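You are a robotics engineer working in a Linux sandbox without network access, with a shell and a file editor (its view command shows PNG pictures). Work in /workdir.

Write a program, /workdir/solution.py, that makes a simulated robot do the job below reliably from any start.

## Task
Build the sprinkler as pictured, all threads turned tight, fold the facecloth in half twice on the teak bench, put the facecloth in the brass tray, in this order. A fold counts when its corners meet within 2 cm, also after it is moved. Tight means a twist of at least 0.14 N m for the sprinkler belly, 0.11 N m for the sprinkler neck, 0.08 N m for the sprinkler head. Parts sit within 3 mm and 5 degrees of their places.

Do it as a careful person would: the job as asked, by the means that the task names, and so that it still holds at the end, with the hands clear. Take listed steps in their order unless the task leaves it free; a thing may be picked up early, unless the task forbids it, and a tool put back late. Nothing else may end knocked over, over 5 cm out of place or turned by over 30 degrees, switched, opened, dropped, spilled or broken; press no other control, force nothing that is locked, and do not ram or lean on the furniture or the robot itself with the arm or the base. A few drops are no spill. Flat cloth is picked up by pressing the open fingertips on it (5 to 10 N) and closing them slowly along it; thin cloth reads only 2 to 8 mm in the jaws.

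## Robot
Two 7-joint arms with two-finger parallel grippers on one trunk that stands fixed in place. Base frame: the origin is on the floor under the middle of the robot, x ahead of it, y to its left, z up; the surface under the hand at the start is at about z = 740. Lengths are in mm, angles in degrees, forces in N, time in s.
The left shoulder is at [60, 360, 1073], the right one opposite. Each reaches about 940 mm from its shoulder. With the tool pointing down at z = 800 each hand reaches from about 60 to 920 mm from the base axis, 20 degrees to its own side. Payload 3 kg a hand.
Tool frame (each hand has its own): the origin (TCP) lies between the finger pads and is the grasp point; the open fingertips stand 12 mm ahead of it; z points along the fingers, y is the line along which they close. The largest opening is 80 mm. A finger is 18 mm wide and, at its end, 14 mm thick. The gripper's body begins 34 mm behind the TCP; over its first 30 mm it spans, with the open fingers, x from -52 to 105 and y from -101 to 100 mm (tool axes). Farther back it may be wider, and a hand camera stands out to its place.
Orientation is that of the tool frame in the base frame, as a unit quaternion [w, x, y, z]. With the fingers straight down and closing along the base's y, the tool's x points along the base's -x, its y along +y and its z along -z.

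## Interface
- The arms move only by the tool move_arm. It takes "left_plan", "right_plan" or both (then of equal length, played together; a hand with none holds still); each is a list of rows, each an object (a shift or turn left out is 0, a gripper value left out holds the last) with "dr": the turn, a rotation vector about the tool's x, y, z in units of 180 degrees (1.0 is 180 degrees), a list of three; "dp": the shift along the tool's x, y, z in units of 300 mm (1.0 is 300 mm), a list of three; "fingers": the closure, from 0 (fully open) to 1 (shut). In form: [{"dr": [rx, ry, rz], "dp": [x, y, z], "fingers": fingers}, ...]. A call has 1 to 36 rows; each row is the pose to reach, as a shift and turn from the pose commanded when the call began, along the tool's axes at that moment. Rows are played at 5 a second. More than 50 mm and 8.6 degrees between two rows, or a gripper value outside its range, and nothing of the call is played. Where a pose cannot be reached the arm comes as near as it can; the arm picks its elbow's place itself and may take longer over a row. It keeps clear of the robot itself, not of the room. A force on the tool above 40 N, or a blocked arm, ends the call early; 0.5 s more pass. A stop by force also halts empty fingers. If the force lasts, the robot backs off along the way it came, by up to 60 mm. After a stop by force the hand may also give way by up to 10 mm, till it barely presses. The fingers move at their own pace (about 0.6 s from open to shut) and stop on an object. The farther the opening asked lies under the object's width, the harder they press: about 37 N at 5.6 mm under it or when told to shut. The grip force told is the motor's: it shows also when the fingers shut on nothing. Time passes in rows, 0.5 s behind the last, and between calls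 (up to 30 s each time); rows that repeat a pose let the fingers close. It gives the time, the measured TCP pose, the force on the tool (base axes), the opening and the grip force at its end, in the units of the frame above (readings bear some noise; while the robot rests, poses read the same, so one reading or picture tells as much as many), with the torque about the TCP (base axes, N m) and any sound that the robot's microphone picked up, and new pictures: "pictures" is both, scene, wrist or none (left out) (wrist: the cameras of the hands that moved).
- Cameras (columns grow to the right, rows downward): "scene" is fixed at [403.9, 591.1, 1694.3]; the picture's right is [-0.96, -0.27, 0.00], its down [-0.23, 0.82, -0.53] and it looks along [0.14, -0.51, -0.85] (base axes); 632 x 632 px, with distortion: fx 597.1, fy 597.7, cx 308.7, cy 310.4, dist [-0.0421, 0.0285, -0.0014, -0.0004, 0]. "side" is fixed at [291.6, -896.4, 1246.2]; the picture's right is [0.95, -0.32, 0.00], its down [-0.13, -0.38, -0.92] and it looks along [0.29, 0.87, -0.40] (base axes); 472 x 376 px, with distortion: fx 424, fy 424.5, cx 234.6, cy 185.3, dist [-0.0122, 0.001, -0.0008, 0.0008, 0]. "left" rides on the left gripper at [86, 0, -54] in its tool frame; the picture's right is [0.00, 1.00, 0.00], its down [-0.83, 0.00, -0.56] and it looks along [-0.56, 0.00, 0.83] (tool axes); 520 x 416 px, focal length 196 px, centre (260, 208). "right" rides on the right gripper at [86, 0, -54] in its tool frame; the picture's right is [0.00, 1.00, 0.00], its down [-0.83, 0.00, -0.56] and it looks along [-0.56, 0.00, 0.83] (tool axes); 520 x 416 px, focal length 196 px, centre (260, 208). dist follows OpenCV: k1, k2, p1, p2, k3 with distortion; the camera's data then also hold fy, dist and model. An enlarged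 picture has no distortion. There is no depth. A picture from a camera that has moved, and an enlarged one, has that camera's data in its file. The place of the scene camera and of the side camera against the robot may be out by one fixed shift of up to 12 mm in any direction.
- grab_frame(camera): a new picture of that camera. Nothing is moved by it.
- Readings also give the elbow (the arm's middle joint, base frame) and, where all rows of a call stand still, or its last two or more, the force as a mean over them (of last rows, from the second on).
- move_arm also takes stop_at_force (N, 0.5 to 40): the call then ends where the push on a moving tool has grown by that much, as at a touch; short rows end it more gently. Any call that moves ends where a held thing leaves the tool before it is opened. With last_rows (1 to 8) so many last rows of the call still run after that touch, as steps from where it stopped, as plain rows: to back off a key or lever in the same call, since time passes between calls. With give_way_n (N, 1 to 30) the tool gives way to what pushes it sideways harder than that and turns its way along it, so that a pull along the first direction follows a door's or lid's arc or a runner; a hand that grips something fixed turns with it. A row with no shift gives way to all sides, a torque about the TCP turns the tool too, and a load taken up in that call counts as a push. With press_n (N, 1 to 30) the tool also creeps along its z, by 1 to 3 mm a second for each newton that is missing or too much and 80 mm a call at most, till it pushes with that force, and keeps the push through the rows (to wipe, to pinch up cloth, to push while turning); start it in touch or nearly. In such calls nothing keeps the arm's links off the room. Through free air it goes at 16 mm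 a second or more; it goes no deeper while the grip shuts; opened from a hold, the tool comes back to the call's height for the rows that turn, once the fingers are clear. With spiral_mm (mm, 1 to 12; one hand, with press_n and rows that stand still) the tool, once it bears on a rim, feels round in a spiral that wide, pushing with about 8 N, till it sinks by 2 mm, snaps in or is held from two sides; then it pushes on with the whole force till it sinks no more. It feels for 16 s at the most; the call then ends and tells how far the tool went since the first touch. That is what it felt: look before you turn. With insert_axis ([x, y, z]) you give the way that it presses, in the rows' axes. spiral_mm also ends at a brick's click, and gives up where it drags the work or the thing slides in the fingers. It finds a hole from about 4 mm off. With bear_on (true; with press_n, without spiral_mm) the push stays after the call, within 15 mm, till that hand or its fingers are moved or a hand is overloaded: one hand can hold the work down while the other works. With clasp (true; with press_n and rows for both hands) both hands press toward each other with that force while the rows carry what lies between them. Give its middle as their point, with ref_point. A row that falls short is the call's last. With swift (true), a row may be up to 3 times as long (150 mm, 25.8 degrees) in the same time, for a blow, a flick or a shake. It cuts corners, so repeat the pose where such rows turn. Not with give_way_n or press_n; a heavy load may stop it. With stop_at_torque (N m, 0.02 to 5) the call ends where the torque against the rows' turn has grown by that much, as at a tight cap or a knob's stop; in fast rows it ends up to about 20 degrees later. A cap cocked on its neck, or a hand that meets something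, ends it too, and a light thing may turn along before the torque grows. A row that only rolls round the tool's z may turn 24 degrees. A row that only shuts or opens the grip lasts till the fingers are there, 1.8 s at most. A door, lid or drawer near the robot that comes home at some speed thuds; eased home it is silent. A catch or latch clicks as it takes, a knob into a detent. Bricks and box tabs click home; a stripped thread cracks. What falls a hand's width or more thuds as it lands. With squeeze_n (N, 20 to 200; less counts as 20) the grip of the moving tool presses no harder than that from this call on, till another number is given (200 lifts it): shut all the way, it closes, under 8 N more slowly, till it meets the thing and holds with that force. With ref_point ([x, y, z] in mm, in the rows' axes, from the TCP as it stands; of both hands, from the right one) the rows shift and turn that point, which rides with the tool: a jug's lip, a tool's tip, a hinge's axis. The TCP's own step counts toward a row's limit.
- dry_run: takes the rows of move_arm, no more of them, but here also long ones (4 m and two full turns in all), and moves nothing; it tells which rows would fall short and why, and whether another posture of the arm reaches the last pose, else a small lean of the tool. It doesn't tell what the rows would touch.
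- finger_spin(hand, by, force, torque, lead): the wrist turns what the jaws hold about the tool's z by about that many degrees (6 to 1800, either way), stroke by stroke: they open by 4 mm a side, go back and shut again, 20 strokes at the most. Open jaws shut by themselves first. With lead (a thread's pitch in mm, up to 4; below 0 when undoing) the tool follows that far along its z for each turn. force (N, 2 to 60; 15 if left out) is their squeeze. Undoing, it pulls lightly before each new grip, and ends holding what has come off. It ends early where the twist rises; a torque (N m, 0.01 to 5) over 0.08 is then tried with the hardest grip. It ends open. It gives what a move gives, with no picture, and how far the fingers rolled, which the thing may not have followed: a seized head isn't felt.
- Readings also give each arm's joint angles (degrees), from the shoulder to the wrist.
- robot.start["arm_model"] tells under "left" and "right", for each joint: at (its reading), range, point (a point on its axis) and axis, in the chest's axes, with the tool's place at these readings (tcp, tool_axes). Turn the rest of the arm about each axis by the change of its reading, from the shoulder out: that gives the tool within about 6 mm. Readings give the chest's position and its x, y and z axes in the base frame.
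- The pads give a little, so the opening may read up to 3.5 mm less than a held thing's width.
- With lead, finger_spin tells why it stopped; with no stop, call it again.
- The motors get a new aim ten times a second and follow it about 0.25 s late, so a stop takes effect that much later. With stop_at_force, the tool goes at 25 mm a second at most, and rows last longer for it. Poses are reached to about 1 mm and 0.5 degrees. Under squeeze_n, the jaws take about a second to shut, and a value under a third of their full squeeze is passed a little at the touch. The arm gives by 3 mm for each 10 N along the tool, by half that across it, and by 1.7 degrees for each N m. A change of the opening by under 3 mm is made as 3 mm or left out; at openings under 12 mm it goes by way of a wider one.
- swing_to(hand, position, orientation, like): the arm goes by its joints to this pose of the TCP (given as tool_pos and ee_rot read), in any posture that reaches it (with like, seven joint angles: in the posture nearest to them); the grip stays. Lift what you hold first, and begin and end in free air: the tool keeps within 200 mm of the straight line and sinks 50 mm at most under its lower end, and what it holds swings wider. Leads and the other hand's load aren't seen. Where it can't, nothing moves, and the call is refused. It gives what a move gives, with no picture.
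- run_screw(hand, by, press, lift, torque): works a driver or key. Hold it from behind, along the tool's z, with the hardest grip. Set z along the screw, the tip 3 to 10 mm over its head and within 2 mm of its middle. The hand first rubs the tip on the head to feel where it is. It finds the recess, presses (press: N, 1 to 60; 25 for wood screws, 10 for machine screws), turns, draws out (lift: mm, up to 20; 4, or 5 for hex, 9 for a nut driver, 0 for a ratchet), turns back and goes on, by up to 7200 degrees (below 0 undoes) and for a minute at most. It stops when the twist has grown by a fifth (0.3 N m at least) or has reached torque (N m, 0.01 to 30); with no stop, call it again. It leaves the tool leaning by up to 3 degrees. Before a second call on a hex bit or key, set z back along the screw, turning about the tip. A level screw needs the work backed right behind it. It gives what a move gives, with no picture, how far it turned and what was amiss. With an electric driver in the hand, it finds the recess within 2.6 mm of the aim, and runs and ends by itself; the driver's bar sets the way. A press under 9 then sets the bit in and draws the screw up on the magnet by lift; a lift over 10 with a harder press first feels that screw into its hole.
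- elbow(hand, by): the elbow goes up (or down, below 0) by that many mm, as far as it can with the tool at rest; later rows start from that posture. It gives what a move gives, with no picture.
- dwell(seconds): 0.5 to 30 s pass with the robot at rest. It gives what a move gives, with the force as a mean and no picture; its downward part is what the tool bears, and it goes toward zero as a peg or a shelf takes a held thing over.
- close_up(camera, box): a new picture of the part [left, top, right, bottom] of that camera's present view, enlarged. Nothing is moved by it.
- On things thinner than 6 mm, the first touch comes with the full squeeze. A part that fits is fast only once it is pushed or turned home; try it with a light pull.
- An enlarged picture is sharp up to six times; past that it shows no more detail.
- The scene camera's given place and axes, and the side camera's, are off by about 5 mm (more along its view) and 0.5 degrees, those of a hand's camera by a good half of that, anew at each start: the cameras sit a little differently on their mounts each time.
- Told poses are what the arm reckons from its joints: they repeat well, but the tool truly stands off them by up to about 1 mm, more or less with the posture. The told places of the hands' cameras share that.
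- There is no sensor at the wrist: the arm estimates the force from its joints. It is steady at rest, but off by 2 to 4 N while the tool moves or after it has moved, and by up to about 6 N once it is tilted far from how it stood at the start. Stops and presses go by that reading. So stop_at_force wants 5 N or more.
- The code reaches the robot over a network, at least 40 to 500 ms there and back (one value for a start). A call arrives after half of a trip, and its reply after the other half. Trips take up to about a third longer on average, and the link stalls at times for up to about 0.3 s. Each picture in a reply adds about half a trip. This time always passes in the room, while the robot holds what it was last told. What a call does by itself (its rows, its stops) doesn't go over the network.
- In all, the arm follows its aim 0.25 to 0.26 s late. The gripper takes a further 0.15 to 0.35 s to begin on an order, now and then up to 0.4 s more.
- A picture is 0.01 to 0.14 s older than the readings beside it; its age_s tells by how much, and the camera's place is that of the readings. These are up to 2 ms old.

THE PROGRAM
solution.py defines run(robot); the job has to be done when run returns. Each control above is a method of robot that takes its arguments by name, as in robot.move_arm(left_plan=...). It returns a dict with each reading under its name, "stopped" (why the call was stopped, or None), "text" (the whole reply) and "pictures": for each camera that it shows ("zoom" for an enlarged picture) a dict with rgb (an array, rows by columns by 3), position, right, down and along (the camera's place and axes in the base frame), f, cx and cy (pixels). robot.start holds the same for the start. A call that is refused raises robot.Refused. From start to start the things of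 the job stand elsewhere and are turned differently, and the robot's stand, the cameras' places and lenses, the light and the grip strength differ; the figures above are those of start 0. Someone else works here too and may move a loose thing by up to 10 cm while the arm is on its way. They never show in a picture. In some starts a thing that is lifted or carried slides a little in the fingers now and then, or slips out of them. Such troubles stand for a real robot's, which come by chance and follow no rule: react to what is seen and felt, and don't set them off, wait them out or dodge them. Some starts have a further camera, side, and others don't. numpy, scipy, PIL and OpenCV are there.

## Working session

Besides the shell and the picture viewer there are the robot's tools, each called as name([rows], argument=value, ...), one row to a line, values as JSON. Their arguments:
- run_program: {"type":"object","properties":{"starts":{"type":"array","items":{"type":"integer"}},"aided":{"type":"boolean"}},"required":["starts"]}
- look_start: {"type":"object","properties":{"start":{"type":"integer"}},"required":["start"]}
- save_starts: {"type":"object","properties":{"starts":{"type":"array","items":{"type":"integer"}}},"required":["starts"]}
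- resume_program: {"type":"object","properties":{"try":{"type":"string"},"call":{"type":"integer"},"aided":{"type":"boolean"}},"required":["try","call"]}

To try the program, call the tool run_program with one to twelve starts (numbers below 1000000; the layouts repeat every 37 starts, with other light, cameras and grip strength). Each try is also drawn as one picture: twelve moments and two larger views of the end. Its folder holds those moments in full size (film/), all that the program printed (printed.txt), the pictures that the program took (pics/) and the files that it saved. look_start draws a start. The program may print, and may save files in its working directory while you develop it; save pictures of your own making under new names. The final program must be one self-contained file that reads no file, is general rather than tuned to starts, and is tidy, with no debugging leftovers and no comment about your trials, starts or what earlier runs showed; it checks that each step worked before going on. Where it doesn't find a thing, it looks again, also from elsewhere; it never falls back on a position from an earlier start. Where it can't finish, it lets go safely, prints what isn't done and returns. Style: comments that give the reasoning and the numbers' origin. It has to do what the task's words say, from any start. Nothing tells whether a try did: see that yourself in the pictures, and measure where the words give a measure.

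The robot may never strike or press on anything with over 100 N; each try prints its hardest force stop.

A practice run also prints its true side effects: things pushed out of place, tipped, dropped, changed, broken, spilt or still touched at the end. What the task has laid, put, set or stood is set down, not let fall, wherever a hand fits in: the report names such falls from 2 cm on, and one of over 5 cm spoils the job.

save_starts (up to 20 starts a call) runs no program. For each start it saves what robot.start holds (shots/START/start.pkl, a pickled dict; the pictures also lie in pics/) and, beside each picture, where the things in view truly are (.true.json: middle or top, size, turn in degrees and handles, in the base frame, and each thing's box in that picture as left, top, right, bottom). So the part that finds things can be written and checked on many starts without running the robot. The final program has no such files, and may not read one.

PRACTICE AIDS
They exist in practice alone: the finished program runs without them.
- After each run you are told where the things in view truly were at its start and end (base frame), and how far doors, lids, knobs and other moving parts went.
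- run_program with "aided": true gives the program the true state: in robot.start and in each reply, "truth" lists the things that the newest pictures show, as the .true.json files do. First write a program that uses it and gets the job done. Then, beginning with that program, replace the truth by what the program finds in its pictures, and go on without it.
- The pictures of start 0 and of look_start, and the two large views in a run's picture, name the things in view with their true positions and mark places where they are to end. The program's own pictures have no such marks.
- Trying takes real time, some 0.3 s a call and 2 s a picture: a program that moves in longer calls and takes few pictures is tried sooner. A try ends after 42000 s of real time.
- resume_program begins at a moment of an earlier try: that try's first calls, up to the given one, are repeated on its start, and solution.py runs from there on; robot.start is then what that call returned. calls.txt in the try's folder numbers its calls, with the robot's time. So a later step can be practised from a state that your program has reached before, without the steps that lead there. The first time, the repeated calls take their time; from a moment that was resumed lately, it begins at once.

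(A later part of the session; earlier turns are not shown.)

run_program(starts=[8,9,11,1,4,16,23,34], aided=true)

```text
start 8: the program ran to its end; ended at 945 s after 625 calls; force stops 0; side effects: none; picture: runs/024_start8/film.png
truly, at the start (base frame, mm): sprinkler foot middle [486.0, 247.0, 769.0], turned 90.0 degrees; sieve thimble middle [304.0, 350.0, 752.0], turned -159.0 degrees; petal collar middle [567.0, 356.0, 755.0], turned -159.0 degrees; sprinkler belly middle [572.0, 251.0, 776.0], turned 172.0 degrees; sprinkler neck middle [457.0, 167.0, 761.0], turned -38.0 degrees; sprinkler head middle [296.0, 164.0, 753.0], turned 156.0 degrees; facecloth middle [590.0, -379.0, 761.0], its own corners [[573.0, -278.0, 772.0], [662.0, -291.0, 743.0], [643.0, -340.0, 749.0], [469.0, -396.0, 749.0]], 27% lying open; teak bench top [683.0, 128.0, 740.0], turned -90.0 degrees; towel tray top [524.0, -41.0, 744.0], turned -94.0 degrees; sprinkler leaflet middle [815.0, 180.0, 873.0], turned -83.0 degrees; sprinkler board middle [492.0, 269.0, 745.0], turned -88.0 degrees; brass tray middle [524.0, -41.0, 749.0], turned -94.0 degrees
truly, at the end (base frame, mm): sprinkler foot middle [488.0, 244.0, 769.0], turned -63.0 degrees; sieve thimble middle [489.0, 244.0, 850.0], turned 99.0 degrees; petal collar middle [488.0, 244.0, 910.0], turned 75.0 degrees; sprinkler belly middle [488.0, 244.0, 816.0], turned 137.0 degrees; sprinkler neck middle [488.0, 244.0, 896.0], turned 82.0 degrees; sprinkler head middle [488.0, 244.0, 955.0], turned -152.0 degrees; facecloth middle [590.0, -379.0, 761.0], its own corners [[573.0, -278.0, 772.0], [662.0, -291.0, 743.0], [643.0, -340.0, 749.0], [469.0, -396.0, 749.0]], 27% lying open; teak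 bench top [683.0, 128.0, 740.0], turned -90.0 degrees; towel tray top [524.0, -41.0, 744.0], turned -94.0 degrees; sprinkler board middle [492.0, 269.0, 745.0], turned -88.0 degrees; sprinkler leaflet middle [815.0, 180.0, 873.0], turned -83.0 degrees; brass tray middle [524.0, -41.0, 749.0], turned -94.0 degrees
Sprinkler: the thimble was not where it had been.
Sprinkler: the hand touched something on its way to the collar.

start 9: the program ran to its end; ended at 592 s after 384 calls; force stops 0; side effects: sprinkler belly is still touched; picture: runs/024_start9/film.png
truly, at the start (base frame, mm): sprinkler foot middle [577.0, 184.0, 769.0], turned -15.0 degrees; sieve thimble middle [527.0, 280.0, 762.0], turned -18.0 degrees; petal collar middle [434.0, 223.0, 752.0], turned 155.0 degrees; sprinkler belly middle [697.0, 212.0, 776.0], turned -81.0 degrees; sprinkler neck middle [696.0, 153.0, 761.0], turned -38.0 degrees; sprinkler head middle [427.0, 300.0, 753.0], turned -108.0 degrees; facecloth middle [730.0, -378.0, 760.0], its own corners [[729.0, -265.0, 765.0], [814.0, -305.0, 743.0], [790.0, -355.0, 748.0], [614.0, -367.0, 748.0]], 28% lying open; teak bench top [783.0, 78.0, 740.0], turned -90.0 degrees; towel tray top [619.0, -31.0, 744.0], turned -90.0 degrees; sprinkler board middle [588.0, 207.0, 745.0], turned -90.0 degrees; brass tray middle [619.0, -31.0, 749.0], turned -90.0 degrees; sprinkler leaflet middle [941.0, 63.0, 873.0], turned -105.0 degrees
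truly, at the end (base frame, mm): sprinkler foot middle [580.0, 184.0, 769.0], turned -148.0 degrees; sieve thimble middle [580.0, 184.0, 850.0], turned 59.0 degrees; petal collar middle [434.0, 223.0, 752.0], turned 156.0 degrees; sprinkler belly middle [580.0, 184.0, 816.0], turned 154.0 degrees; sprinkler neck middle [584.0, 372.0, 751.0], turned -150.0 degrees; sprinkler head middle [427.0, 300.0, 753.0], turned -108.0 degrees; facecloth middle [730.0, -378.0, 760.0], its own corners [[729.0, -265.0, 765.0], [814.0, -305.0, 743.0], [790.0, -355.0, 748.0], [614.0, -367.0, 748.0]], 28% lying open; teak bench top [783.0, 78.0, 740.0], turned -90.0 degrees; towel tray top [619.0, -31.0, 744.0], turned -90.0 degrees; sprinkler board middle [588.0, 207.0, 745.0], turned -90.0 degrees; brass tray middle [619.0, -31.0, 749.0], turned -90.0 degrees
Sprinkler: stopped in row 11 (left hand): the held thing left the tool; the commanded pose is now the measured one.
Sprinkler: the hand touched something on its way to the neck.
Sprinkler: the hand touched something on its way to the neck.
Sprinkler: the hand touched something on its way to the neck.

start 11: the program ran to its end; ended at 451 s after 263 calls; force stops 0; side effects: none; picture: runs/024_start11/film.png
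truly, at the start (base frame, mm): sprinkler foot middle [416.0, 247.0, 769.0], turned 89.0 degrees; sieve thimble middle [275.0, 377.0, 749.0], turned 77.0 degrees; petal collar middle [345.0, 300.0, 755.0], turned 78.0 degrees; sprinkler belly middle [560.0, 372.0, 776.0], turned 62.0 degrees; sprinkler neck middle [486.0, 349.0, 761.0], turned 49.0 degrees; sprinkler head middle [248.0, 256.0, 753.0], turned -29.0 degrees; facecloth middle [504.0, -325.0, 761.0], its own corners [[499.0, -218.0, 770.0], [587.0, -252.0, 743.0], [562.0, -296.0, 749.0], [380.0, -331.0, 747.0]], 26% lying open; teak bench top [633.0, 178.0, 740.0], turned -90.0 degrees; towel tray top [452.0, -3.0, 744.0], turned -86.0 degrees; sprinkler board middle [438.0, 307.0, 745.0], turned -90.0 degrees; sprinkler leaflet middle [791.0, 184.0, 873.0], turned -91.0 degrees; brass tray middle [452.0, -3.0, 749.0], turned -86.0 degrees
truly, at the end (base frame, mm): sprinkler foot middle [416.0, 245.0, 769.0], turned -43.0 degrees; sieve thimble middle [275.0, 377.0, 749.0], turned 77.0 degrees; petal collar middle [345.0, 300.0, 755.0], turned 78.0 degrees; sprinkler belly middle [416.0, 245.0, 816.0], turned 156.0 degrees; sprinkler neck middle [486.0, 349.0, 761.0], turned 49.0 degrees; sprinkler head middle [248.0, 256.0, 753.0], turned -29.0 degrees; facecloth middle [504.0, -325.0, 761.0], its own corners [[499.0, -218.0, 770.0], [587.0, -252.0, 743.0], [562.0, -296.0, 749.0], [380.0, -331.0, 747.0]], 26% lying open; teak bench top [633.0, 178.0, 740.0], turned -90.0 degrees; towel tray top [452.0, -3.0, 744.0], turned -86.0 degrees; sprinkler board middle [438.0, 307.0, 745.0], turned -90.0 degrees
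Sprinkler: the thimble was not where it had been.
Sprinkler: the thimble was not where it had been.
Sprinkler: the thimble was not where it had been.
Sprinkler: the thimble was not where it had been.

start 1: the program ran to its end; ended at 834 s after 504 calls; force stops 0; side effects: none; picture: runs/024_start1/film.png
truly, at the start (base frame, mm): sprinkler foot middle [551.0, 244.0, 769.0], turned -90.0 degrees; sieve thimble middle [470.0, 436.0, 749.0], turned -124.0 degrees; petal collar middle [455.0, 320.0, 755.0], turned 81.0 degrees; sprinkler belly middle [651.0, 331.0, 776.0], turned -99.0 degrees; sprinkler neck middle [541.0, 331.0, 761.0], turned -41.0 degrees; sprinkler head middle [443.0, 373.0, 763.0], turned 63.0 degrees; facecloth middle [606.0, -326.0, 760.0], its own corners [[594.0, -219.0, 769.0], [684.0, -247.0, 743.0], [668.0, -283.0, 749.0], [483.0, -332.0, 747.0]], 28% lying open; teak bench top [733.0, 178.0, 740.0], turned -90.0 degrees; towel tray top [532.0, 71.0, 744.0], turned -89.0 degrees; sprinkler board middle [531.0, 306.0, 745.0], turned -90.0 degrees; brass tray middle [532.0, 71.0, 749.0], turned -89.0 degrees; sprinkler leaflet middle [878.0, 155.0, 873.0], turned -99.0 degrees
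truly, at the end (base frame, mm): sprinkler foot middle [552.0, 241.0, 769.0], turned 114.0 degrees; sieve thimble middle [552.0, 241.0, 850.0], turned 17.0 degrees; petal collar middle [552.0, 241.0, 910.0], turned -102.0 degrees; sprinkler belly middle [552.0, 241.0, 816.0], turned -24.0 degrees; sprinkler neck middle [552.0, 241.0, 896.0], turned 62.0 degrees; sprinkler head middle [552.0, 241.0, 955.0], turned 140.0 degrees; facecloth middle [606.0, -326.0, 760.0], its own corners [[594.0, -219.0, 769.0], [684.0, -247.0, 743.0], [668.0, -283.0, 749.0], [483.0, -332.0, 747.0]], 28% lying open; teak bench top [733.0, 178.0, 740.0], turned -90.0 degrees; towel tray top [532.0, 71.0, 744.0], turned -89.0 degrees; sprinkler board middle [532.0, 306.0, 745.0], turned -90.0 degrees; brass tray middle [532.0, 71.0, 749.0], turned -89.0 degrees; sprinkler leaflet middle [878.0, 155.0, 873.0], turned -99.0 degrees

start 4: the program ran to its end; ended at 698 s after 435 calls; force stops 0; side effects: pressed on wallx+ with the arm or base; picture: runs/024_start4/film.png
truly, at the start (base frame, mm): sprinkler foot middle [492.0, 117.0, 769.0], turned -73.0 degrees; sieve thimble middle [352.0, 147.0, 752.0], turned -178.0 degrees; petal collar middle [316.0, 86.0, 745.0], turned -83.0 degrees; sprinkler belly middle [499.0, 199.0, 776.0], turned -107.0 degrees; sprinkler neck middle [566.0, 136.0, 761.0], turned 146.0 degrees; sprinkler head middle [383.0, 317.0, 755.0], turned 179.0 degrees; facecloth middle [583.0, -523.0, 760.0], its own corners [[561.0, -424.0, 773.0], [649.0, -425.0, 743.0], [645.0, -484.0, 747.0], [464.0, -555.0, 746.0]], 29% lying open; teak bench top [683.0, 28.0, 740.0], turned -90.0 degrees; towel tray top [462.0, -83.0, 744.0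], turned -91.0 degrees; sprinkler board middle [509.0, 153.0, 745.0], turned -89.0 degrees; brass tray middle [462.0, -83.0, 749.0], turned -91.0 degrees; sprinkler leaflet middle [817.0, 83.0, 873.0], turned -84.0 degrees
truly, at the end (base frame, mm): sprinkler foot middle [495.0, 114.0, 769.0], turned 22.0 degrees; sieve thimble middle [495.0, 114.0, 850.0], turned 49.0 degrees; petal collar middle [496.0, 114.0, 910.0], turned -77.0 degrees; sprinkler belly middle [495.0, 114.0, 816.0], turned -148.0 degrees; sprinkler neck middle [495.0, 114.0, 896.0], turned 119.0 degrees; sprinkler head middle [383.0, 317.0, 755.0], turned 179.0 degrees; facecloth middle [583.0, -523.0, 760.0], its own corners [[561.0, -424.0, 773.0], [649.0, -425.0, 743.0], [645.0, -484.0, 747.0], [464.0, -555.0, 746.0]], 29% lying open; teak bench top [683.0, 28.0, 740.0], turned -90.0 degrees; towel tray top [462.0, -83.0, 744.0], turned -91.0 degrees; sprinkler board middle [509.0, 152.0, 745.0], turned -89.0 degrees; brass tray middle [462.0, -83.0, 749.0], turned -91.0 degrees; sprinkler leaflet middle [817.0, 83.0, 873.0], turned -84.0 degrees
Sprinkler: something was in the way.
Sprinkler: something was in the way.
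Sprinkler: the neck was not where it had been.
Sprinkler: stopped in row 5 (left hand): the arm was blocked (forearm on something outside); the commanded pose is now the measured one.

start 16: the program ran to its end; ended at 868 s after 505 calls; force stops 0; side effects: none; picture: runs/024_start16/film.png
truly, at the start (base frame, mm): sprinkler foot middle [445.0, 194.0, 769.0], turned -90.0 degrees; sieve thimble middle [354.0, 310.0, 762.0], turned -123.0 degrees; petal collar middle [349.0, 164.0, 755.0], turned -148.0 degrees; sprinkler belly middle [471.0, 320.0, 776.0], turned 66.0 degrees; sprinkler neck middle [515.0, 213.0, 765.0], turned -154.0 degrees; sprinkler head middle [278.0, 408.0, 753.0], turned 52.0 degrees; facecloth middle [566.0, -425.0, 760.0], its own corners [[510.0, -325.0, 763.0], [603.0, -316.0, 743.0], [597.0, -358.0, 751.0], [468.0, -459.0, 743.0]], 28% lying open; teak bench top [633.0, 128.0, 740.0], turned -90.0 degrees; towel tray top [457.0, -3.0, 744.0], turned -95.0 degrees; sprinkler leaflet middle [772.0, 159.0, 873.0], turned -100.0 degrees; brass tray middle [457.0, -3.0, 749.0], turned -95.0 degrees; sprinkler board middle [424.0, 256.0, 745.0], turned -90.0 degrees
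truly, at the end (base frame, mm): sprinkler foot middle [447.0, 191.0, 769.0], turned -106.0 degrees; sieve thimble middle [447.0, 192.0, 850.0], turned -75.0 degrees; petal collar middle [447.0, 192.0, 910.0], turned -37.0 degrees; sprinkler belly middle [447.0, 191.0, 816.0], turned -43.0 degrees; sprinkler neck middle [447.0, 191.0, 896.0], turned 133.0 degrees; sprinkler head middle [447.0, 191.0, 955.0], turned 114.0 degrees; facecloth middle [566.0, -425.0, 760.0], its own corners [[510.0, -325.0, 763.0], [603.0, -316.0, 743.0], [597.0, -358.0, 751.0], [468.0, -459.0, 743.0]], 28% lying open; teak bench top [633.0, 128.0, 740.0], turned -90.0 degrees; towel tray top [457.0, -3.0, 744.0], turned -95.0 degrees; sprinkler board middle [424.0, 256.0, 745.0], turned -90.0 degrees; brass tray middle [457.0, -3.0, 749.0], turned -95.0 degrees; sprinkler leaflet middle [772.0, 159.0, 873.0], turned -100.0 degrees

start 23: the program ran to its end; ended at 287 s after 183 calls; force stops 0; side effects: none; picture: runs/024_start23/film.png
truly, at the start (base frame, mm): sprinkler foot middle [429.0, 280.0, 769.0], turned 86.0 degrees; sieve thimble middle [283.0, 267.0, 749.0], turned -78.0 degrees; petal collar middle [375.0, 349.0, 755.0], turned -92.0 degrees; sprinkler belly middle [530.0, 311.0, 776.0], turned -92.0 degrees; sprinkler neck middle [407.0, 398.0, 761.0], turned -53.0 degrees; sprinkler head middle [310.0, 507.0, 753.0], turned -9.0 degrees; facecloth middle [564.0, -273.0, 761.0], its own corners [[520.0, -177.0, 775.0], [616.0, -169.0, 743.0], [592.0, -229.0, 766.0], [452.0, -315.0, 747.0]], 29% lying open; teak bench top [633.0, 228.0, 740.0], turned -90.0 degrees; towel tray top [411.0, 95.0, 744.0], turned -89.0 degrees; sprinkler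 board middle [445.0, 356.0, 745.0], turned -89.0 degrees; brass tray middle [411.0, 95.0, 749.0], turned -89.0 degrees; sprinkler leaflet middle [757.0, 225.0, 873.0], turned -90.0 degrees
truly, at the end (base frame, mm): sprinkler foot middle [429.0, 280.0, 769.0], turned 86.0 degrees; sieve thimble middle [283.0, 267.0, 749.0], turned -78.0 degrees; petal collar middle [375.0, 349.0, 755.0], turned -92.0 degrees; sprinkler belly middle [380.0, 728.0, 767.0], turned 2.0 degrees; sprinkler neck middle [407.0, 398.0, 761.0], turned -53.0 degrees; sprinkler head middle [310.0, 507.0, 753.0], turned -9.0 degrees; facecloth middle [564.0, -273.0, 761.0], its own corners [[520.0, -177.0, 775.0], [616.0, -169.0, 743.0], [592.0, -229.0, 766.0], [452.0, -315.0, 747.0]], 29% lying open; teak bench top [633.0, 228.0, 740.0], turned -90.0 degrees; towel tray top [411.0, 95.0, 744.0], turned -89.0 degrees; sprinkler board middle [445.0, 356.0, 745.0], turned -89.0 degrees
Sprinkler: stopped in row 5 (left hand): the held thing left the tool; the commanded pose is now the measured one.
Sprinkler: there was no clear way.
Sprinkler: there was no clear way.
Sprinkler: there was no clear way.

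start 34: the program ran to its end; ended at 800 s after 510 calls; force stops 1, the hardest at 40 N; side effects: none; picture: runs/024_start34/film.png
truly, at the start (base frame, mm): sprinkler foot middle [470.0, 163.0, 769.0], turned -2.0 degrees; sieve thimble middle [416.0, 244.0, 762.0], turned -71.0 degrees; petal collar middle [442.0, 318.0, 754.0], turned 23.0 degrees; sprinkler belly middle [590.0, 237.0, 776.0], turned 0.0 degrees; sprinkler neck middle [493.0, 244.0, 761.0], turned -150.0 degrees; sprinkler head middle [575.0, 334.0, 752.0], turned -1.0 degrees; facecloth middle [683.0, -428.0, 761.0], its own corners [[614.0, -324.0, 756.0], [735.0, -326.0, 743.0], [727.0, -366.0, 748.0], [571.0, -472.0, 752.0]], 27% lying open; teak bench top [683.0, 78.0, 740.0], turned -90.0 degrees; towel tray top [500.0, -78.0, 744.0], turned -110.0 degrees; sprinkler leaflet middle [797.0, 102.0, 873.0], turned -90.0 degrees; sprinkler board middle [496.0, 206.0, 745.0], turned -89.0 degrees; brass tray middle [500.0, -78.0, 749.0], turned -110.0 degrees
truly, at the end (base frame, mm): sprinkler foot middle [472.0, 159.0, 769.0], turned -174.0 degrees; sieve thimble middle [472.0, 160.0, 850.0], turned -16.0 degrees; petal collar middle [471.0, 159.0, 910.0], turned -109.0 degrees; sprinkler belly middle [472.0, 159.0, 816.0], turned 107.0 degrees; sprinkler neck middle [472.0, 159.0, 896.0], turned 63.0 degrees; sprinkler head middle [472.0, 159.0, 955.0], turned 121.0 degrees; facecloth middle [683.0, -428.0, 761.0], its own corners [[614.0, -324.0, 756.0], [735.0, -326.0, 743.0], [727.0, -366.0, 748.0], [571.0, -472.0, 752.0]], 27% lying open; teak bench top [683.0, 78.0, 740.0], turned -90.0 degrees; towel tray top [500.0, -78.0, 744.0], turned -110.0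 degrees; sprinkler board middle [497.0, 206.0, 745.0], turned -89.0 degrees; brass tray middle [500.0, -78.0, 749.0], turned -110.0 degrees; sprinkler leaflet middle [797.0, 102.0, 873.0], turned -90.0 degrees
```

```bash
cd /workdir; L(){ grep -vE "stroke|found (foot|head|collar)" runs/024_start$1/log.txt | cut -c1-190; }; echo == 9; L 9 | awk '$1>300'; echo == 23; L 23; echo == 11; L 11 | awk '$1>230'
```

```text
== 9
 310 #195   stack foot[577 183 801] t0 az-52 err[-0.87 0.13 0.04]/0 [0.19 -0.07 0.04] [0.61 0.59]
 310 #196   in hand [-0.28 0.5 0.72] 0.63 0.5
 315 #199   inserted thimble [0 0] [0.11 -0.42 0.08 0.23 0 0] [-1.2 0.2 -1]
 333 #213   stack foot[577 183 801] t0 az-46 err[-1.1 0.2 0.11]/0 [-0.19 0.07 0.11] [0.57 0.59 0.57]
 333 #213   inspect thimble[577 183 850] t0 az25 err[-0.61 0.21 -0.02]/0 0.54 [0.45 0.01 -0.13]
 345 #222   study neck[694 151 762] t96 az-36 err[-1.2 0.07 0.53]/96 0.63 turned 0.21
 345 #223   move [[[694.4 150.4 768.5 -51.3 7 0] 24.5 38.5] [577.1 421.2 758.2 -83.2 7 0]]
 353 #227   check neck [-0.04 0.14 -0.05] 0.57
 360 #230   took neck 19.8 24.5 [-0.08 0.8 -0.18 0.14 0.23 -0.03]
 370 #234   set down [-0.2 -0.35 0.05 -0.09 -0.11 0.16] 19.8
 388 #247   study neck[575 422 751] t96 az-77 err[-0.81 -0.1 0]/96 0.55 turned 0.14
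 388 #248   move [[[571 440.4 760.1 -77.4 48 0] 24.8 38.8] [575.8 431.6 777 -83.2 -40.3 0]]
 398 #252   check neck [0.34 0.3 0.1] 0.54
 406 #255   took neck 21.3 24.8 [0.05 -1.2 -0.02 0.19 0.24 0.05]
 409 #257    ! [stopped in row 11 (left hand): the held thing left the tool; the commanded pose is now the measured one]
 409 #257 PRINT Sprinkler: stopped in row 11 (left hand): the held thing left the tool; the commanded pose is now the measured one.
 429 #283   found neck[584 372 752] t96 az-81 err[-0.47 0.17 0.88]/96 0.57
 459 #293   study neck[583 372 751] t96 az-81 err[-0.63 0.43 0.14]/96 0.56 turned 0.14
 459 #294   move [[[580.5 391.2 760.2 -81.2 48 0] 24.8 38.8] [575.8 431.6 777 -83.2 -40.2 0]]
 467 #298   check neck [0.46 0.52 0.08] 0.55
 474 #300    ! [the left forearm leant on something, up to 44 N hardest press of base, trunk or arm so far: 43 N stopped in row 22 (left hand): the arm was blocked (forearm on something outs
 474 #300 PRINT Sprinkler: the hand touched something on its way to the neck.
 474 #301    ! [the left forearm leant on something, up to 14 N hardest press of base, trunk or arm so far: 43 N]
 476 #302    ! [the left forearm leant on something, up to 12 N hardest press of base, trunk or arm so far: 43 N]
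 478 #303    ! [hardest press of base, trunk or arm so far: 43 N]
 481 #304    ! [hardest press of base, trunk or arm so far: 43 N]
 483 #306    ! [hardest press of base, trunk or arm so far: 43 N]
 485 #311    ! [hardest press of base, trunk or arm so far: 43 N]
 487 #316    ! [hardest press of base, trunk or arm so far: 43 N]
 489 #321    ! [hardest press of base, trunk or arm so far: 43 N]
 489 #325   found neck[584 372 752] t96 az-81 err[-0.36 0.06 0.53]/96 0.53
 505 #326    ! [hardest press of base, trunk or arm so far: 43 N]
 509 #327    ! [hardest press of base, trunk or arm so far: 43 N]
 510 #328    ! [hardest press of base, trunk or arm so far: 43 N]
 511 #330    ! [hardest press of base, trunk or arm so far: 43 N]
 514 #331    ! [hardest press of base, trunk or arm so far: 43 N]
 515 #333    ! [hardest press of base, trunk or arm so far: 43 N]
 519 #334    ! [hardest press of base, trunk or arm so far: 43 N]
 519 #335   study neck[583 372 751] t96 az-81 err[-0.66 0.37 0.11]/96 0.57 turned 0.16
 519 #336   move [[[580.5 391.1 760.2 -81.2 48 0] 24.8 38.8] [577.9 431.6 777 -83.2 -40.2 0]]
 521 #337    ! [hardest press of base, trunk or arm so far: 43 N]
 524 #338    ! [hardest press of base, trunk or arm so far: 43 N]
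 526 #339    ! [hardest press of base, trunk or arm so far: 43 N]
 526 #340   check neck [0.46 0.43 0.11] 0.54
 528 #341    ! [hardest press of base, trunk or arm so far: 43 N]
 532 #342    ! [the left forearm leant on something, up to 44 N hardest press of base, trunk or arm so far: 43 N stopped in row 19 (left hand): the arm was blocked (forearm on something outs
 532 #342 PRINT Sprinkler: the hand touched something on its way to the neck.
 533 #343    ! [the left forearm leant on something, up to 15 N hardest press of base, trunk or arm so far: 43 N]
 535 #344    ! [the left forearm leant on something, up to 8 N hardest press of base, trunk or arm so far: 43 N]
 537 #345    ! [hardest press of base, trunk or arm so far: 43 N]
 540 #346    ! [hardest press of base, trunk or arm so far: 43 N]
 542 #348    ! [hardest press of base, trunk or arm so far: 43 N]
 544 #353    ! [hardest press of base, trunk or arm so far: 43 N]
 546 #358    ! [hardest press of base, trunk or arm so far: 43 N]
 548 #363    ! [hardest press of base, trunk or arm so far: 43 N]
 548 #367   found neck[583 372 752] t95 az-82 err[-0.81 0.23 0.79]/96 0.57
 564 #368    ! [hardest press of base, trunk or arm so far: 43 N]
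 568 #369    ! [hardest press of base, trunk or arm so far: 43 N]
 569 #370    ! [hardest press of base, trunk or arm so far: 43 N]
 570 #372    ! [hardest press of base, trunk or arm so far: 43 N]
 574 #373    ! [hardest press of base, trunk or arm so far: 43 N]
 574 #375    ! [hardest press of base, trunk or arm so far: 43 N]
 578 #376    ! [hardest press of base, trunk or arm so far: 43 N]
 578 #377   study neck[583 373 751] t96 az-81 err[-0.51 0.54 0.06]/96 0.57 turned 0.17
 578 #378   move [[[580.6 391.3 760.1 -81.2 48 0] 24.8 38.8] [577.8 432.1 777 -83.1 -40.2 0]]
 580 #379    ! [hardest press of base, trunk or arm so far: 43 N]
 583 #380    ! [hardest press of base, trunk or arm so far: 43 N]
 586 #381    ! [hardest press of base, trunk or arm so far: 43 N]
 586 #382   check neck [0.31 0.3 0.13] 0.54
 588 #383    ! [hardest press of base, trunk or arm so far: 43 N]
 592 #384    ! [the left forearm leant on something, up to 44 N hardest press of base, trunk or arm so far: 44 N stopped in row 18 (left hand): the arm was blocked (forearm on something outs
 592 #384 PRINT Sprinkler: the hand touched something on its way to the neck.
 592 #384 RESULT False
== 23
  31 #33   mount [-1.5 1.2 -6.6] [-0.32 0.08 0.08] foot[429 279 769] t0 az11 err[-0.11 -0.81 -0]/0 0.65
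  31 #33   found belly[530 311 776] t98 az-18 err[0.5 -0.22 0.27]/99 0.55
  31 #33   found neck[408 397 761] t95 az-53 err[1.1 -0.76 -0.34]/96 0.55
  31 #33   found thimble[284 267 746] t78 az179 err[0.95 -0.23 -3.3]/76 0.38
  67 #42   study belly[530 311 775] t98 az-18 err[0.15 -0.41 -0.53]/99 0.57 turned 0.29
  67 #43   move [[[525.4 312.1 776.2 -17.8 44 0] 58 72] [500.4 571.7 774.3 -64.5 -39.4 0]]
  75 #47   check belly [-0.39 -0.04 0.14] 0.56
  82 #50   took belly 56 58 [-0.54 -0.21 -0 -0.13 -0 0.06]
  90 #54   set down [-0.24 0.73 -0.44 0.33 -0.02 -0.14] 56
 107 #67   study belly[496 579 775] t0 az-103 err[-0.13 -0.87 -0.57]/0 0.49 turned 0.25
 110 #72   check belly [0.12 0.18 -0] 0.4
 117 #75   took belly 19.4 19 [0.15 0.04 -0.33 0.13 0.16 0.03]
 120 #77    ! [stopped in row 5 (left hand): the held thing left the tool; the commanded pose is now the measured one]
 120 #77 PRINT Sprinkler: stopped in row 5 (left hand): the held thing left the tool; the commanded pose is now the measured one.
 134 #103   found belly[380 728 766] t96 az96 err[0.5 -0.28 -0.97]/96 0.44
 134 #103   found neck[408 398 760] t95 az-53 err[1.5 -0.36 -0.91]/96 0.58
 134 #103   found thimble[283 274 750] t132 az-136 err[-0.2 6.6 1.1]/76 0.35
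 175 #112   study belly[381 728 767] t95 az97 err[0.76 -0.18 -0.21]/96 0.47 turned 0.26
 175 #113   move [[[381.2 723.7 771.2 -83.4 -12 0] 58 72] [432.3 671.7 775.8 -49.5 68.4 0]]
 175 #113 PRINT Sprinkler: there was no clear way.
 192 #138   found belly[380 728 766] t96 az96 err[0.3 -0.27 -1.4]/96 0.43
 192 #138   found neck[408 397 761] t96 az-53 err[0.9 -0.61 -0.47]/96 0.58
 192 #138   found thimble[282 269 751] t134 az165 err[-0.85 2.1 1.9]/76 0.33
 231 #147   study belly[380 728 767] t96 az97 err[0.44 -0.22 0.19]/96 0.46 turned 0.26
 231 #148   move [[[380.9 723.7 771.6 -83.2 -12 0] 58 72] [432.3 671.7 775.8 -49.5 69 0]]
 231 #148 PRINT Sprinkler: there was no clear way.
 249 #173   found belly[381 728 766] t96 az96 err[0.64 0.03 -1.3]/96 0.44
 249 #173   found neck[408 397 760] t95 az-53 err[1.5 -0.51 -0.82]/96 0.58
 249 #173   found thimble[285 268 748] t78 az-180 err[1.7 0.91 -0.56]/76 0.4
 286 #182   study belly[380 728 766] t95 az97 err[0.25 0 -0.54]/96 0.47 turned 0.26
 286 #183   move [[[380.7 723.9 770.8 -83.3 -12 0] 58 72] [434.2 671.7 775.8 -49.6 68.4 0]]
 286 #183 PRINT Sprinkler: there was no clear way.
 286 #183 RESULT False
== 11
 232 #135     twist {'press_n': 13} 0.26 [0.17 0.24 0.25 0.24 0.16 0.48] 846 19.2
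 250 #147   stack foot[416 245 769] t0 az80 err[-0.1 -0.07 -0.26]/0 [0.34 -1.9 -0.26] [0.4 0.37 0.37]
 250 #147   inspect belly[416 245 816] t0 az-51 err[-0.05 -0.19 -0.02]/0 0.56 [0.05 -0.12 0.24]
 267 #158   study thimble[275 376 749] t77 az-180 err[0.1 -0.56 0.25]/76 0.4 turned 0.23
 267 #158 PRINT Sprinkler: the thimble was not where it had been.
 287 #183   found neck[486 349 761] t96 az49 err[-0.12 0.13 -0.01]/96 0.61
 287 #183   found thimble[276 379 749] t82 az-176 err[0.94 1.5 -0.29]/76 0.39
 325 #193   study thimble[275 377 750] t76 az-180 err[0.08 -0.49 0.67]/76 0.39 turned 0.25
 325 #193 PRINT Sprinkler: the thimble was not where it had been.
 347 #218   found neck[486 349 761] t95 az49 err[-0.2 0.44 -0.02]/96 0.62
 347 #218   found thimble[276 378 748] t79 az-179 err[0.69 0.73 -0.94]/76 0.39
 387 #228   study thimble[275 377 750] t77 az-180 err[0.23 -0.3 1.2]/76 0.39 turned 0.23
 387 #228 PRINT Sprinkler: the thimble was not where it had been.
 409 #253   found neck[486 349 761] t95 az49 err[-0.1 0.34 -0.28]/96 0.61
 409 #253   found thimble[276 378 749] t83 az-178 err[1.1 1.5 -0.16]/76 0.4
 451 #263   study thimble[275 376 749] t76 az-180 err[-0.14 -0.62 0.47]/76 0.4 turned 0.25
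 451 #263 PRINT Sprinkler: the thimble was not where it had been.
 451 #263 RESULT False
```

```bash
cd /workdir && L(){ grep -vE "stroke|found (foot|head|collar)" runs/024_start$1/log.txt | cut -c1-170; }; echo == 4; L 4 | awk '$1>330' | grep -v twist; echo == 8;  L 8 | grep -B4 -A1 PRINT; echo == 34;  L 34 | grep -B4 -A3 '!'; echo; grep -h "twist" runs/024_start{1,16,8,34}/log.txt | cut -c1-120
```

```text
== 4
 333 #206   took neck 19.6 20.6 [-0.24 0 -0.51 0.38 0.22 0.1]
 341 #209    ! [the left forearm leant on something, up to 54 N hardest press of base, trunk or arm so far: 53 N stopped in row 11 (left hand): the arm was blocked (forea
 341 #209 PRINT Sprinkler: something was in the way.
 342 #210    ! [hardest press of base, trunk or arm so far: 53 N]
 343 #211    ! [hardest press of base, trunk or arm so far: 53 N]
 347 #212    ! [the left forearm leant on something, up to 60 N hardest press of base, trunk or arm so far: 58 N stopped in row 10 (left hand): the arm was blocked; the c
 347 #212 PRINT Sprinkler: something was in the way.
 348 #213    ! [hardest press of base, trunk or arm so far: 58 N]
 349 #214    ! [hardest press of base, trunk or arm so far: 58 N]
 352 #215    ! [hardest press of base, trunk or arm so far: 58 N]
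 354 #216    ! [the left forearm leant on something, up to 77 N hardest press of base, trunk or arm so far: 76 N stopped in row 4 (left hand): the arm was blocked; the co
 354 #216   set down [0.63 -0.6 9 -0.34 -0.25 0.19] 19.6
 355 #217    ! [hardest press of base, trunk or arm so far: 76 N]
 356 #218    ! [hardest press of base, trunk or arm so far: 76 N]
 358 #219    ! [hardest press of base, trunk or arm so far: 76 N]
 360 #220    ! [hardest press of base, trunk or arm so far: 76 N]
 362 #221    ! [hardest press of base, trunk or arm so far: 76 N]
 364 #222    ! [hardest press of base, trunk or arm so far: 76 N]
 367 #224    ! [hardest press of base, trunk or arm so far: 76 N]
 369 #229    ! [hardest press of base, trunk or arm so far: 76 N]
 372 #234    ! [hardest press of base, trunk or arm so far: 76 N]
 374 #239    ! [hardest press of base, trunk or arm so far: 76 N]
 374 #243   found neck[319 89 793] t0 az21 err[-161.6 -420.4 42.4]/96 0.26
 390 #244    ! [hardest press of base, trunk or arm so far: 76 N]
 393 #245    ! [hardest press of base, trunk or arm so far: 76 N]
 394 #247    ! [hardest press of base, trunk or arm so far: 76 N]
 398 #248    ! [hardest press of base, trunk or arm so far: 76 N]
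 399 #250    ! [hardest press of base, trunk or arm so far: 76 N]
 403 #251    ! [hardest press of base, trunk or arm so far: 76 N]
 403 #252   study neck[317 88 793] t0 az-177 err[-164.5 -421.2 42.2]/96 0.08 turned 0.07
 403 #252 PRINT Sprinkler: the neck was not where it had been.
 405 #253    ! [hardest press of base, trunk or arm so far: 76 N]
 406 #254    ! [hardest press of base, trunk or arm so far: 76 N]
 408 #255    ! [hardest press of base, trunk or arm so far: 76 N]
 413 #256    ! [hardest press of base, trunk or arm so far: 76 N]
 416 #258    ! [hardest press of base, trunk or arm so far: 76 N]
 419 #263    ! [hardest press of base, trunk or arm so far: 76 N]
 422 #268    ! [hardest press of base, trunk or arm so far: 76 N]
 424 #273    ! [hardest press of base, trunk or arm so far: 76 N]
 424 #277   found neck[482 508 752] t95 az109 err[1.1 -0.79 1.3]/96 0.51
 440 #278    ! [hardest press of base, trunk or arm so far: 76 N]
 444 #279    ! [hardest press of base, trunk or arm so far: 76 N]
 446 #280    ! [hardest press of base, trunk or arm so far: 76 N]
 447 #282    ! [hardest press of base, trunk or arm so far: 76 N]
 450 #283    ! [hardest press of base, trunk or arm so far: 76 N]
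 452 #285    ! [hardest press of base, trunk or arm so far: 76 N]
 456 #286    ! [hardest press of base, trunk or arm so far: 76 N]
 456 #287   study neck[482 509 752] t97 az108 err[1 -0.41 0.57]/96 0.55 turned 0.17
 456 #288   move [[[488.8 487.9 759.8 -71.8 -24 0] 24.8 38.8] [483.9 498.8 774.1 -70.8 64.7 0]]
 458 #289    ! [hardest press of base, trunk or arm so far: 76 N]
 461 #290    ! [hardest press of base, trunk or arm so far: 76 N]
 463 #291    ! [hardest press of base, trunk or arm so far: 76 N]
 463 #292   check neck [0.25 0.02 0.17] 0.54
 465 #293    ! [hardest press of base, trunk or arm so far: 76 N]
 469 #294    ! [hardest press of base, trunk or arm so far: 76 N]
 471 #295    ! [hardest press of base, trunk or arm so far: 76 N]
 471 #295   took neck 22.8 24.8 [-0.44 -0.45 0.35 0.26 -0.02 -0.2]
 472 #296    ! [hardest press of base, trunk or arm so far: 76 N]
 475 #297    ! [hardest press of base, trunk or arm so far: 76 N]
 477 #298    ! [hardest press of base, trunk or arm so far: 76 N]
 479 #299    ! [hardest press of base, trunk or arm so far: 76 N]
 479 #299   set down [-0.26 0.6 0.76 0.29 0.05 0.72] 22.4
 480 #300    ! [hardest press of base, trunk or arm so far: 76 N]
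 481 #301    ! [hardest press of base, trunk or arm so far: 76 N]
 482 #302    ! [hardest press of base, trunk or arm so far: 76 N]
 484 #303    ! [hardest press of base, trunk or arm so far: 76 N]
 485 #304    ! [hardest press of base, trunk or arm so far: 76 N]
 488 #305    ! [hardest press of base, trunk or arm so far: 76 N]
 489 #307    ! [hardest press of base, trunk or arm so far: 76 N]
 493 #308    ! [hardest press of base, trunk or arm so far: 76 N]
 494 #310    ! [hardest press of base, trunk or arm so far: 76 N]
 498 #311    ! [hardest press of base, trunk or arm so far: 76 N]
 498 #312   study neck[484 501 794] t0 az-152 err[0.48 -0.04 -0.26]/0 0.53 turned 0
 500 #314    ! [hardest press of base, trunk or arm so far: 76 N]
 501 #315    ! [hardest press of base, trunk or arm so far: 76 N]
 501 #316   check neck [-0.27 0.1 0.09] 0.45
 503 #317    ! [hardest press of base, trunk or arm so far: 76 N]
 508 #318    ! [hardest press of base, trunk or arm so far: 76 N]
 510 #319    ! [hardest press of base, trunk or arm so far: 76 N]
 510 #319   took neck 12.4 12 [-0.55 -0.34 -0.44 0.05 0.09 -0.07]
 511 #320    ! [hardest press of base, trunk or arm so far: 76 N]
 517 #321    ! [hardest press of base, trunk or arm so far: 76 N]
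 523 #323    ! [hardest press of base, trunk or arm so far: 76 N]
 523 #324   stack foot[493 114 806] t0 az-61 err[0.35 0.21 0.07]/0 [0.24 0.54 0.07] [0.5 0.5]
 523 #325   in hand [1 0.58 1.3] 0.94 0.48
 524 #326    ! [hardest press of base, trunk or arm so far: 76 N]
 525 #327    ! [hardest press of base, trunk or arm so far: 76 N]
 528 #328    ! [hardest press of base, trunk or arm so far: 76 N]
 528 #328   inserted neck [0 0] [0.15 -0.06 0.96 -0.1 -0.22 0.13] [-1 -0.2 0.2]
 529 #329    ! [hardest press of base, trunk or arm so far: 76 N]
 533 #330    ! [hardest press of base, trunk or arm so far: 76 N]
 534 #331    ! [hardest press of base, trunk or arm so far: 76 N]
 536 #332    ! [hardest press of base, trunk or arm so far: 76 N]
 539 #333    ! [hardest press of base, trunk or arm so far: 76 N]
 540 #334    ! [hardest press of base, trunk or arm so far: 76 N]
 541 #335    ! [hardest press of base, trunk or arm so far: 76 N]
 545 #336    ! [hardest press of base, trunk or arm so far: 76 N]
 546 #337    ! [hardest press of base, trunk or arm so far: 76 N]
 548 #338    ! [hardest press of base, trunk or arm so far: 76 N]
 550 #339    ! [hardest press of base, trunk or arm so far: 76 N]
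 551 #340    ! [hardest press of base, trunk or arm so far: 76 N]
 553 #341    ! [hardest press of base, trunk or arm so far: 76 N]
 557 #342    ! [hardest press of base, trunk or arm so far: 76 N]
 558 #343    ! [hardest press of base, trunk or arm so far: 76 N]
 560 #344    ! [hardest press of base, trunk or arm so far: 76 N]
 562 #345    ! [hardest press of base, trunk or arm so far: 76 N]
 563 #346    ! [hardest press of base, trunk or arm so far: 76 N]
 565 #347    ! [hardest press of base, trunk or arm so far: 76 N]
 569 #348    ! [hardest press of base, trunk or arm so far: 76 N]
 570 #349    ! [hardest press of base, trunk or arm so far: 76 N]
 571 #350    ! [hardest press of base, trunk or arm so far: 76 N]
 574 #351    ! [hardest press of base, trunk or arm so far: 76 N]
 575 #352    ! [hardest press of base, trunk or arm so far: 76 N]
 576 #353    ! [hardest press of base, trunk or arm so far: 76 N]
 580 #354    ! [hardest press of base, trunk or arm so far: 76 N]
 581 #355    ! [hardest press of base, trunk or arm so far: 76 N]
 583 #356    ! [hardest press of base, trunk or arm so far: 76 N]
 586 #357    ! [hardest press of base, trunk or arm so far: 76 N]
 587 #358    ! [hardest press of base, trunk or arm so far: 76 N]
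 587 #359    ! [hardest press of base, trunk or arm so far: 76 N]
 588 #360    ! [hardest press of base, trunk or arm so far: 76 N]
 589 #361    ! [hardest press of base, trunk or arm so far: 76 N]
 590 #362    ! [hardest press of base, trunk or arm so far: 76 N]
 591 #363    ! [hardest press of base, trunk or arm so far: 76 N]
 592 #364    ! [hardest press of base, trunk or arm so far: 76 N]
 593 #365    ! [hardest press of base, trunk or arm so far: 76 N]
 594 #366    ! [hardest press of base, trunk or arm so far: 76 N]
 594 #367    ! [hardest press of base, trunk or arm so far: 76 N]
 595 #368    ! [hardest press of base, trunk or arm so far: 76 N]
 596 #369    ! [hardest press of base, trunk or arm so far: 76 N]
 597 #370    ! [hardest press of base, trunk or arm so far: 76 N]
 598 #371    ! [hardest press of base, trunk or arm so far: 76 N]
 599 #372    ! [hardest press of base, trunk or arm so far: 76 N]
 601 #373    ! [hardest press of base, trunk or arm so far: 76 N]
 602 #374    ! [hardest press of base, trunk or arm so far: 76 N]
 603 #375    ! [hardest press of base, trunk or arm so far: 76 N]
 604 #376    ! [hardest press of base, trunk or arm so far: 76 N]
 605 #377    ! [hardest press of base, trunk or arm so far: 76 N]
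 606 #378    ! [hardest press of base, trunk or arm so far: 76 N]
 607 #379    ! [hardest press of base, trunk or arm so far: 76 N]
 608 #380    ! [hardest press of base, trunk or arm so far: 76 N]
 609 #381    ! [hardest press of base, trunk or arm so far: 76 N]
 610 #382    ! [hardest press of base, trunk or arm so far: 76 N]
 611 #383    ! [hardest press of base, trunk or arm so far: 76 N]
 613 #384    ! [hardest press of base, trunk or arm so far: 76 N]
 614 #385    ! [hardest press of base, trunk or arm so far: 76 N]
 616 #386    ! [hardest press of base, trunk or arm so far: 76 N]
 617 #388    ! [hardest press of base, trunk or arm so far: 76 N]
 620 #389    ! [hardest press of base, trunk or arm so far: 76 N]
 622 #391    ! [hardest press of base, trunk or arm so far: 76 N]
 626 #392    ! [hardest press of base, trunk or arm so far: 76 N]
 626 #393   stack foot[496 114 806] t0 az-112 err[0.76 -0.39 -0.16]/0 [2.4 -0.6 -0.16] [0.45 0.45 0.44]
 626 #393   inspect neck[496 113 896] t0 az-131 err[0.54 -0.63 0.18]/0 0.55 [-0.21 -0.24 0.34]
 627 #394    ! [hardest press of base, trunk or arm so far: 76 N]
 629 #395    ! [hardest press of base, trunk or arm so far: 76 N]
 630 #396    ! [hardest press of base, trunk or arm so far: 76 N]
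 631 #398    ! [hardest press of base, trunk or arm so far: 76 N]
 635 #399    ! [hardest press of base, trunk or arm so far: 76 N]
 636 #401    ! [hardest press of base, trunk or arm so far: 76 N]
 640 #402    ! [hardest press of base, trunk or arm so far: 76 N]
 640 #403   study collar[317 86 745] t1 az-93 err[0.98 -0.26 0.1]/0 0.58 turned 0.48
 642 #405    ! [hardest press of base, trunk or arm so far: 76 N]
 644 #406    ! [hardest press of base, trunk or arm so far: 76 N]
 646 #407    ! [hardest press of base, trunk or arm so far: 76 N]
 646 #408   check collar [-0.25 0.29 0.17] 0.52
 648 #409    ! [hardest press of base, trunk or arm so far: 76 N]
 652 #410    ! [hardest press of base, trunk or arm so far: 76 N]
 653 #411    ! [hardest press of base, trunk or arm so far: 76 N]
 653 #411   took collar 28.8 29 [0.33 -0.3 -0.3 -0.02 0 0]
 657 #412    ! [hardest press of base, trunk or arm so far: 76 N]
 662 #413    ! [hardest press of base, trunk or arm so far: 76 N]
 667 #415    ! [hardest press of base, trunk or arm so far: 76 N]
 667 #416   stack foot[496 113 850] t0 az-175 err[0.61 -0.57 0.06]/0 [-0.15 -0.17 0.06] [0.56 0.55]
 667 #417   in hand [0.45 -0.03 0.03] 0.47 0.51
 668 #418    ! [hardest press of base, trunk or arm so far: 76 N]
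 675 #419    ! [hardest press of base, trunk or arm so far: 76 N]
 675 #419   inserted collar [0 0] [0.09 -0.1 -0.12 -0.01 0.19 0.12] [-0.7 0.7 0.6]
 677 #420    ! [hardest press of base, trunk or arm so far: 76 N]
 678 #421    ! [hardest press of base, trunk or arm so far: 76 N]
 678 #422    ! [hardest press of base, trunk or arm so far: 76 N]
 680 #423    ! [hardest press of base, trunk or arm so far: 76 N]
 682 #424    ! [hardest press of base, trunk or arm so far: 76 N]
 683 #425    ! [hardest press of base, trunk or arm so far: 76 N]
 684 #426    ! [hardest press of base, trunk or arm so far: 76 N]
 685 #428    ! [hardest press of base, trunk or arm so far: 76 N]
 689 #429    ! [hardest press of base, trunk or arm so far: 76 N]
 690 #431    ! [hardest press of base, trunk or arm so far: 76 N]
 694 #432    ! [hardest press of base, trunk or arm so far: 76 N]
 694 #433   stack foot[496 114 850] t0 az-136 err[0.59 -0.42 0.05]/0 [-0.02 0.14 0.05] [0.51 0.5 0.53]
 694 #433   inspect collar[496 114 910] t1 az-102 err[0.24 -0.46 0.48]/0 0.5 [0.65 -0.04 0.43]
 695 #434    ! [hardest press of base, trunk or arm so far: 76 N]
 698 #435    ! [the left forearm leant on something, up to 70 N hardest press of base, trunk or arm so far: 76 N stopped in row 5 (left hand): the arm was blocked (forear
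 698 #435 PRINT Sprinkler: stopped in row 5 (left hand): the arm was blocked (forearm on something outside); the commanded pose is now the measured one.
 698 #435 RESULT False
== 8
 253 #164   check thimble [0.1 -0.05 -0.06] 0.52
 260 #167   took thimble 18 19.8 [0.63 0.22 -0 0.43 0.25 0.37]
 267 #171   set down [0.19 0.26 -1.1 -0.11 -0.15 -0.01] 18
 284 #184   study thimble[477 561 748] t75 az-64 err[0.91 1.1 -0.59]/76 0.38 turned 0.25
 284 #184 PRINT Sprinkler: the thimble was not where it had been.
 300 #209   found neck[458 168 761] t95 az-38 err[0.71 0.82 0.15]/96 0.58
--
 606 #406   inspect neck[487 243 896] t0 az-119 err[0.54 0.28 0.18]/0 0.56 [-0.12 -0.39 0.35]
 619 #416   study collar[567 356 755] t1 az-112 err[0.23 0.26 -0]/0 0.59 turned 0.5
 628 #421   check collar [-0.21 -0.25 0.09] 0.59
 633 #423    ! [the left forearm leant on something, up to 43 N hardest press of base, trunk or arm so far: 42 N stopped in row 14 (left hand): the arm was blocked (forea
 633 #423 PRINT Sprinkler: the hand touched something on its way to the collar.
 634 #424    ! [the left forearm leant on something, up to 11 N hardest press of base, trunk or arm so far: 42 N]
== 34
 537 #343   study collar[441 318 753] t41 az92 err[-0.71 0.47 -0.02]/41 0.49 turned 0.41
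 537 #344   move [[[441.1 325.9 761.8 91.8 40 0] 28.8 42.8] [478.9 527.1 756.5 -68.3 -0.95 0]]
 545 #348   check collar [0.88 0.18 -0] 0.37
 553 #351   took collar 28.2 28.8 [-0.26 0.31 -0.16 0.11 0.38 0.17]
 562 #355    ! [stopped in row 5 (left hand): the force on the tool passed its limit at 40 N (the readings are from after the stop); the commanded pose is now the measure
 562 #355   set down [-0.44 0.46 0.8 -0.13 -0.19 -0.05] 28.2
 580 #368   study collar[478 528 745] t2 az-114 err[-0.06 0.33 0.36]/0 0.52 turned 0.42
 585 #373   check collar [0.6 0.38 0.09] 0.44

 252 #143     twist {} -0.11 [-0.13 -0.1 -0.11 -0.1 -0.06 -0.17] 850.1 29
 258 #149     twist {} -0.1 [-0.02 -0.15 -0.1 -0.06 -0.1 -0.14] 849.8 29
 270 #160     twist {'press_n': 13} 0.09 [0.08 0.1 0.09 -0.01 0.13 0.15] 846.7 19.2
 598 #349     twist {} -0.15 [-0.09 -0.11 -0.15 -0.21 -0.19 -0.16] 919.9 22.4
 603 #355     twist {} -0.15 [-0.16 -0.17 -0.24 -0.1 -0.17 -0.03] 920 22.4
 615 #366     twist {'press_n': 13} 0.06 [-0.03 0.03 0.07 0.15 0.11 0.01] 919.5 12.2
 800 #475     twist {} -0.15 [-0.01 -0.14 -0.22 -0.16 -0.22 -0.13] 956.9 36.4
 805 #481     twist {} -0.14 [-0.2 -0.16 -0.16 -0.16 -0.1 -0.07] 957.2 36.4
 817 #492     twist {'press_n': 13} 0.07 [0.04 0.09 0.11 0.13 -0.01 0.07] 958 24.5
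 216 #118     twist {} 0.07 [0.14 0.07 0.07 0.09 -0.07 0.09] 850 29.5
 222 #124     twist {} 0.05 [0.03 0.06 0.01 0.1 -0.03 0.12] 850.2 29.5
 235 #135     twist {'press_n': 13} 0.25 [0.19 0.15 0.1 0.22 0.38 0.48] 846.8 19.4
 529 #298     twist {} -0.02 [-0.07 -0.07 -0.02 -0.05 0.02 0.05] 920.7 22.4
 535 #304     twist {} 0.08 [-0.02 0.2 0.14 0.18 -0.04 0.04] 921 22.4
 548 #315     twist {'press_n': 13} 0.22 [0.17 0.21 0.35 0.24 0.23 0.11] 918.7 12.3
 831 #476     twist {} 0.08 [0.18 0.04 0.01 0.08 0.15 0.04] 958 35.6
 837 #482     twist {} 0.06 [0.17 0.05 0.04 0.08 -0.01 0.04] 958.3 35.6
 850 #493     twist {'press_n': 13} 0.42 [0.21 0.5 0.5 0.47 0.36 0.45] 956.8 25.1
 195 #118     twist {} 0 [-0.04 -0.07 -0.01 0 0.05 0.08] 849.2 29.4
 200 #124     twist {} 0.04 [0.08 0.07 0 0.02 -0.01 0.07] 849.2 29.4
 210 #135     twist {'press_n': 13} 0.26 [0.2 0.38 0.3 0.32 0.2 0.16] 847.8 19.2
 575 #377     twist {} 0.14 [0.14 0.18 0.16 0.12 0.17 0.06] 919.8 22.3
 580 #383     twist {} 0.11 [0.05 0.13 0.13 0.11 0.07 0.18] 919.9 22.3
 590 #394     twist {'press_n': 13} 0.38 [0.43 0.34 0.37 0.41 0.35 0.37] 919.3 12.4
 914 #596     twist {} 0.23 [0.24 0.21 0.27 0.24 0.2 0.25] 957.8 36.3
 919 #602     twist {} 0.21 [0.15 0.27 0.23 0.12 0.23 0.28] 958.3 36.3
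 929 #613     twist {'press_n': 13} 0.45 [0.22 0.43 0.41 0.64 0.45 0.56] 957.6 24.8
 205 #118     twist {} -0.02 [-0.03 -0.02 -0.04 -0.03 -0.03 0.02] 849.7 29.7
 210 #124     twist {} -0.1 [-0.05 -0.05 -0.09 -0.14 -0.13 -0.13] 849.8 29.7
 220 #135     twist {'press_n': 13} 0.1 [0.07 0.01 -0.07 0.17 0.28 0.14] 846.9 19.5
 225 #141     twist {'press_n': 17} 0.32 [0.32 0.31 0.34 0.32 0.21 0.4] 846.9 19.2
 491 #304     twist {} -0.12 [-0.18 -0.12 -0.11 -0.12 -0.06 -0.14] 920 22.2
 496 #310     twist {} -0.14 [-0.12 -0.13 -0.13 -0.19 -0.17 -0.11] 920.1 22.2
 507 #321     twist {'press_n': 13} 0.1 [0.16 0.17 0.04 0.11 0.04 0.11] 919.3 12.3
 768 #481     twist {} -0.1 [-0.11 -0.08 -0.1 -0.12 -0.13 -0.09] 958.4 35.4
 773 #487     twist {} -0.16 [-0.1 -0.2 -0.19 -0.11 -0.2 -0.18] 958.4 35.4
 784 #498     twist {'press_n': 13} 0.18 [0.19 0.16 0.14 0.2 0.28 0.11] 957.9 24.9
```

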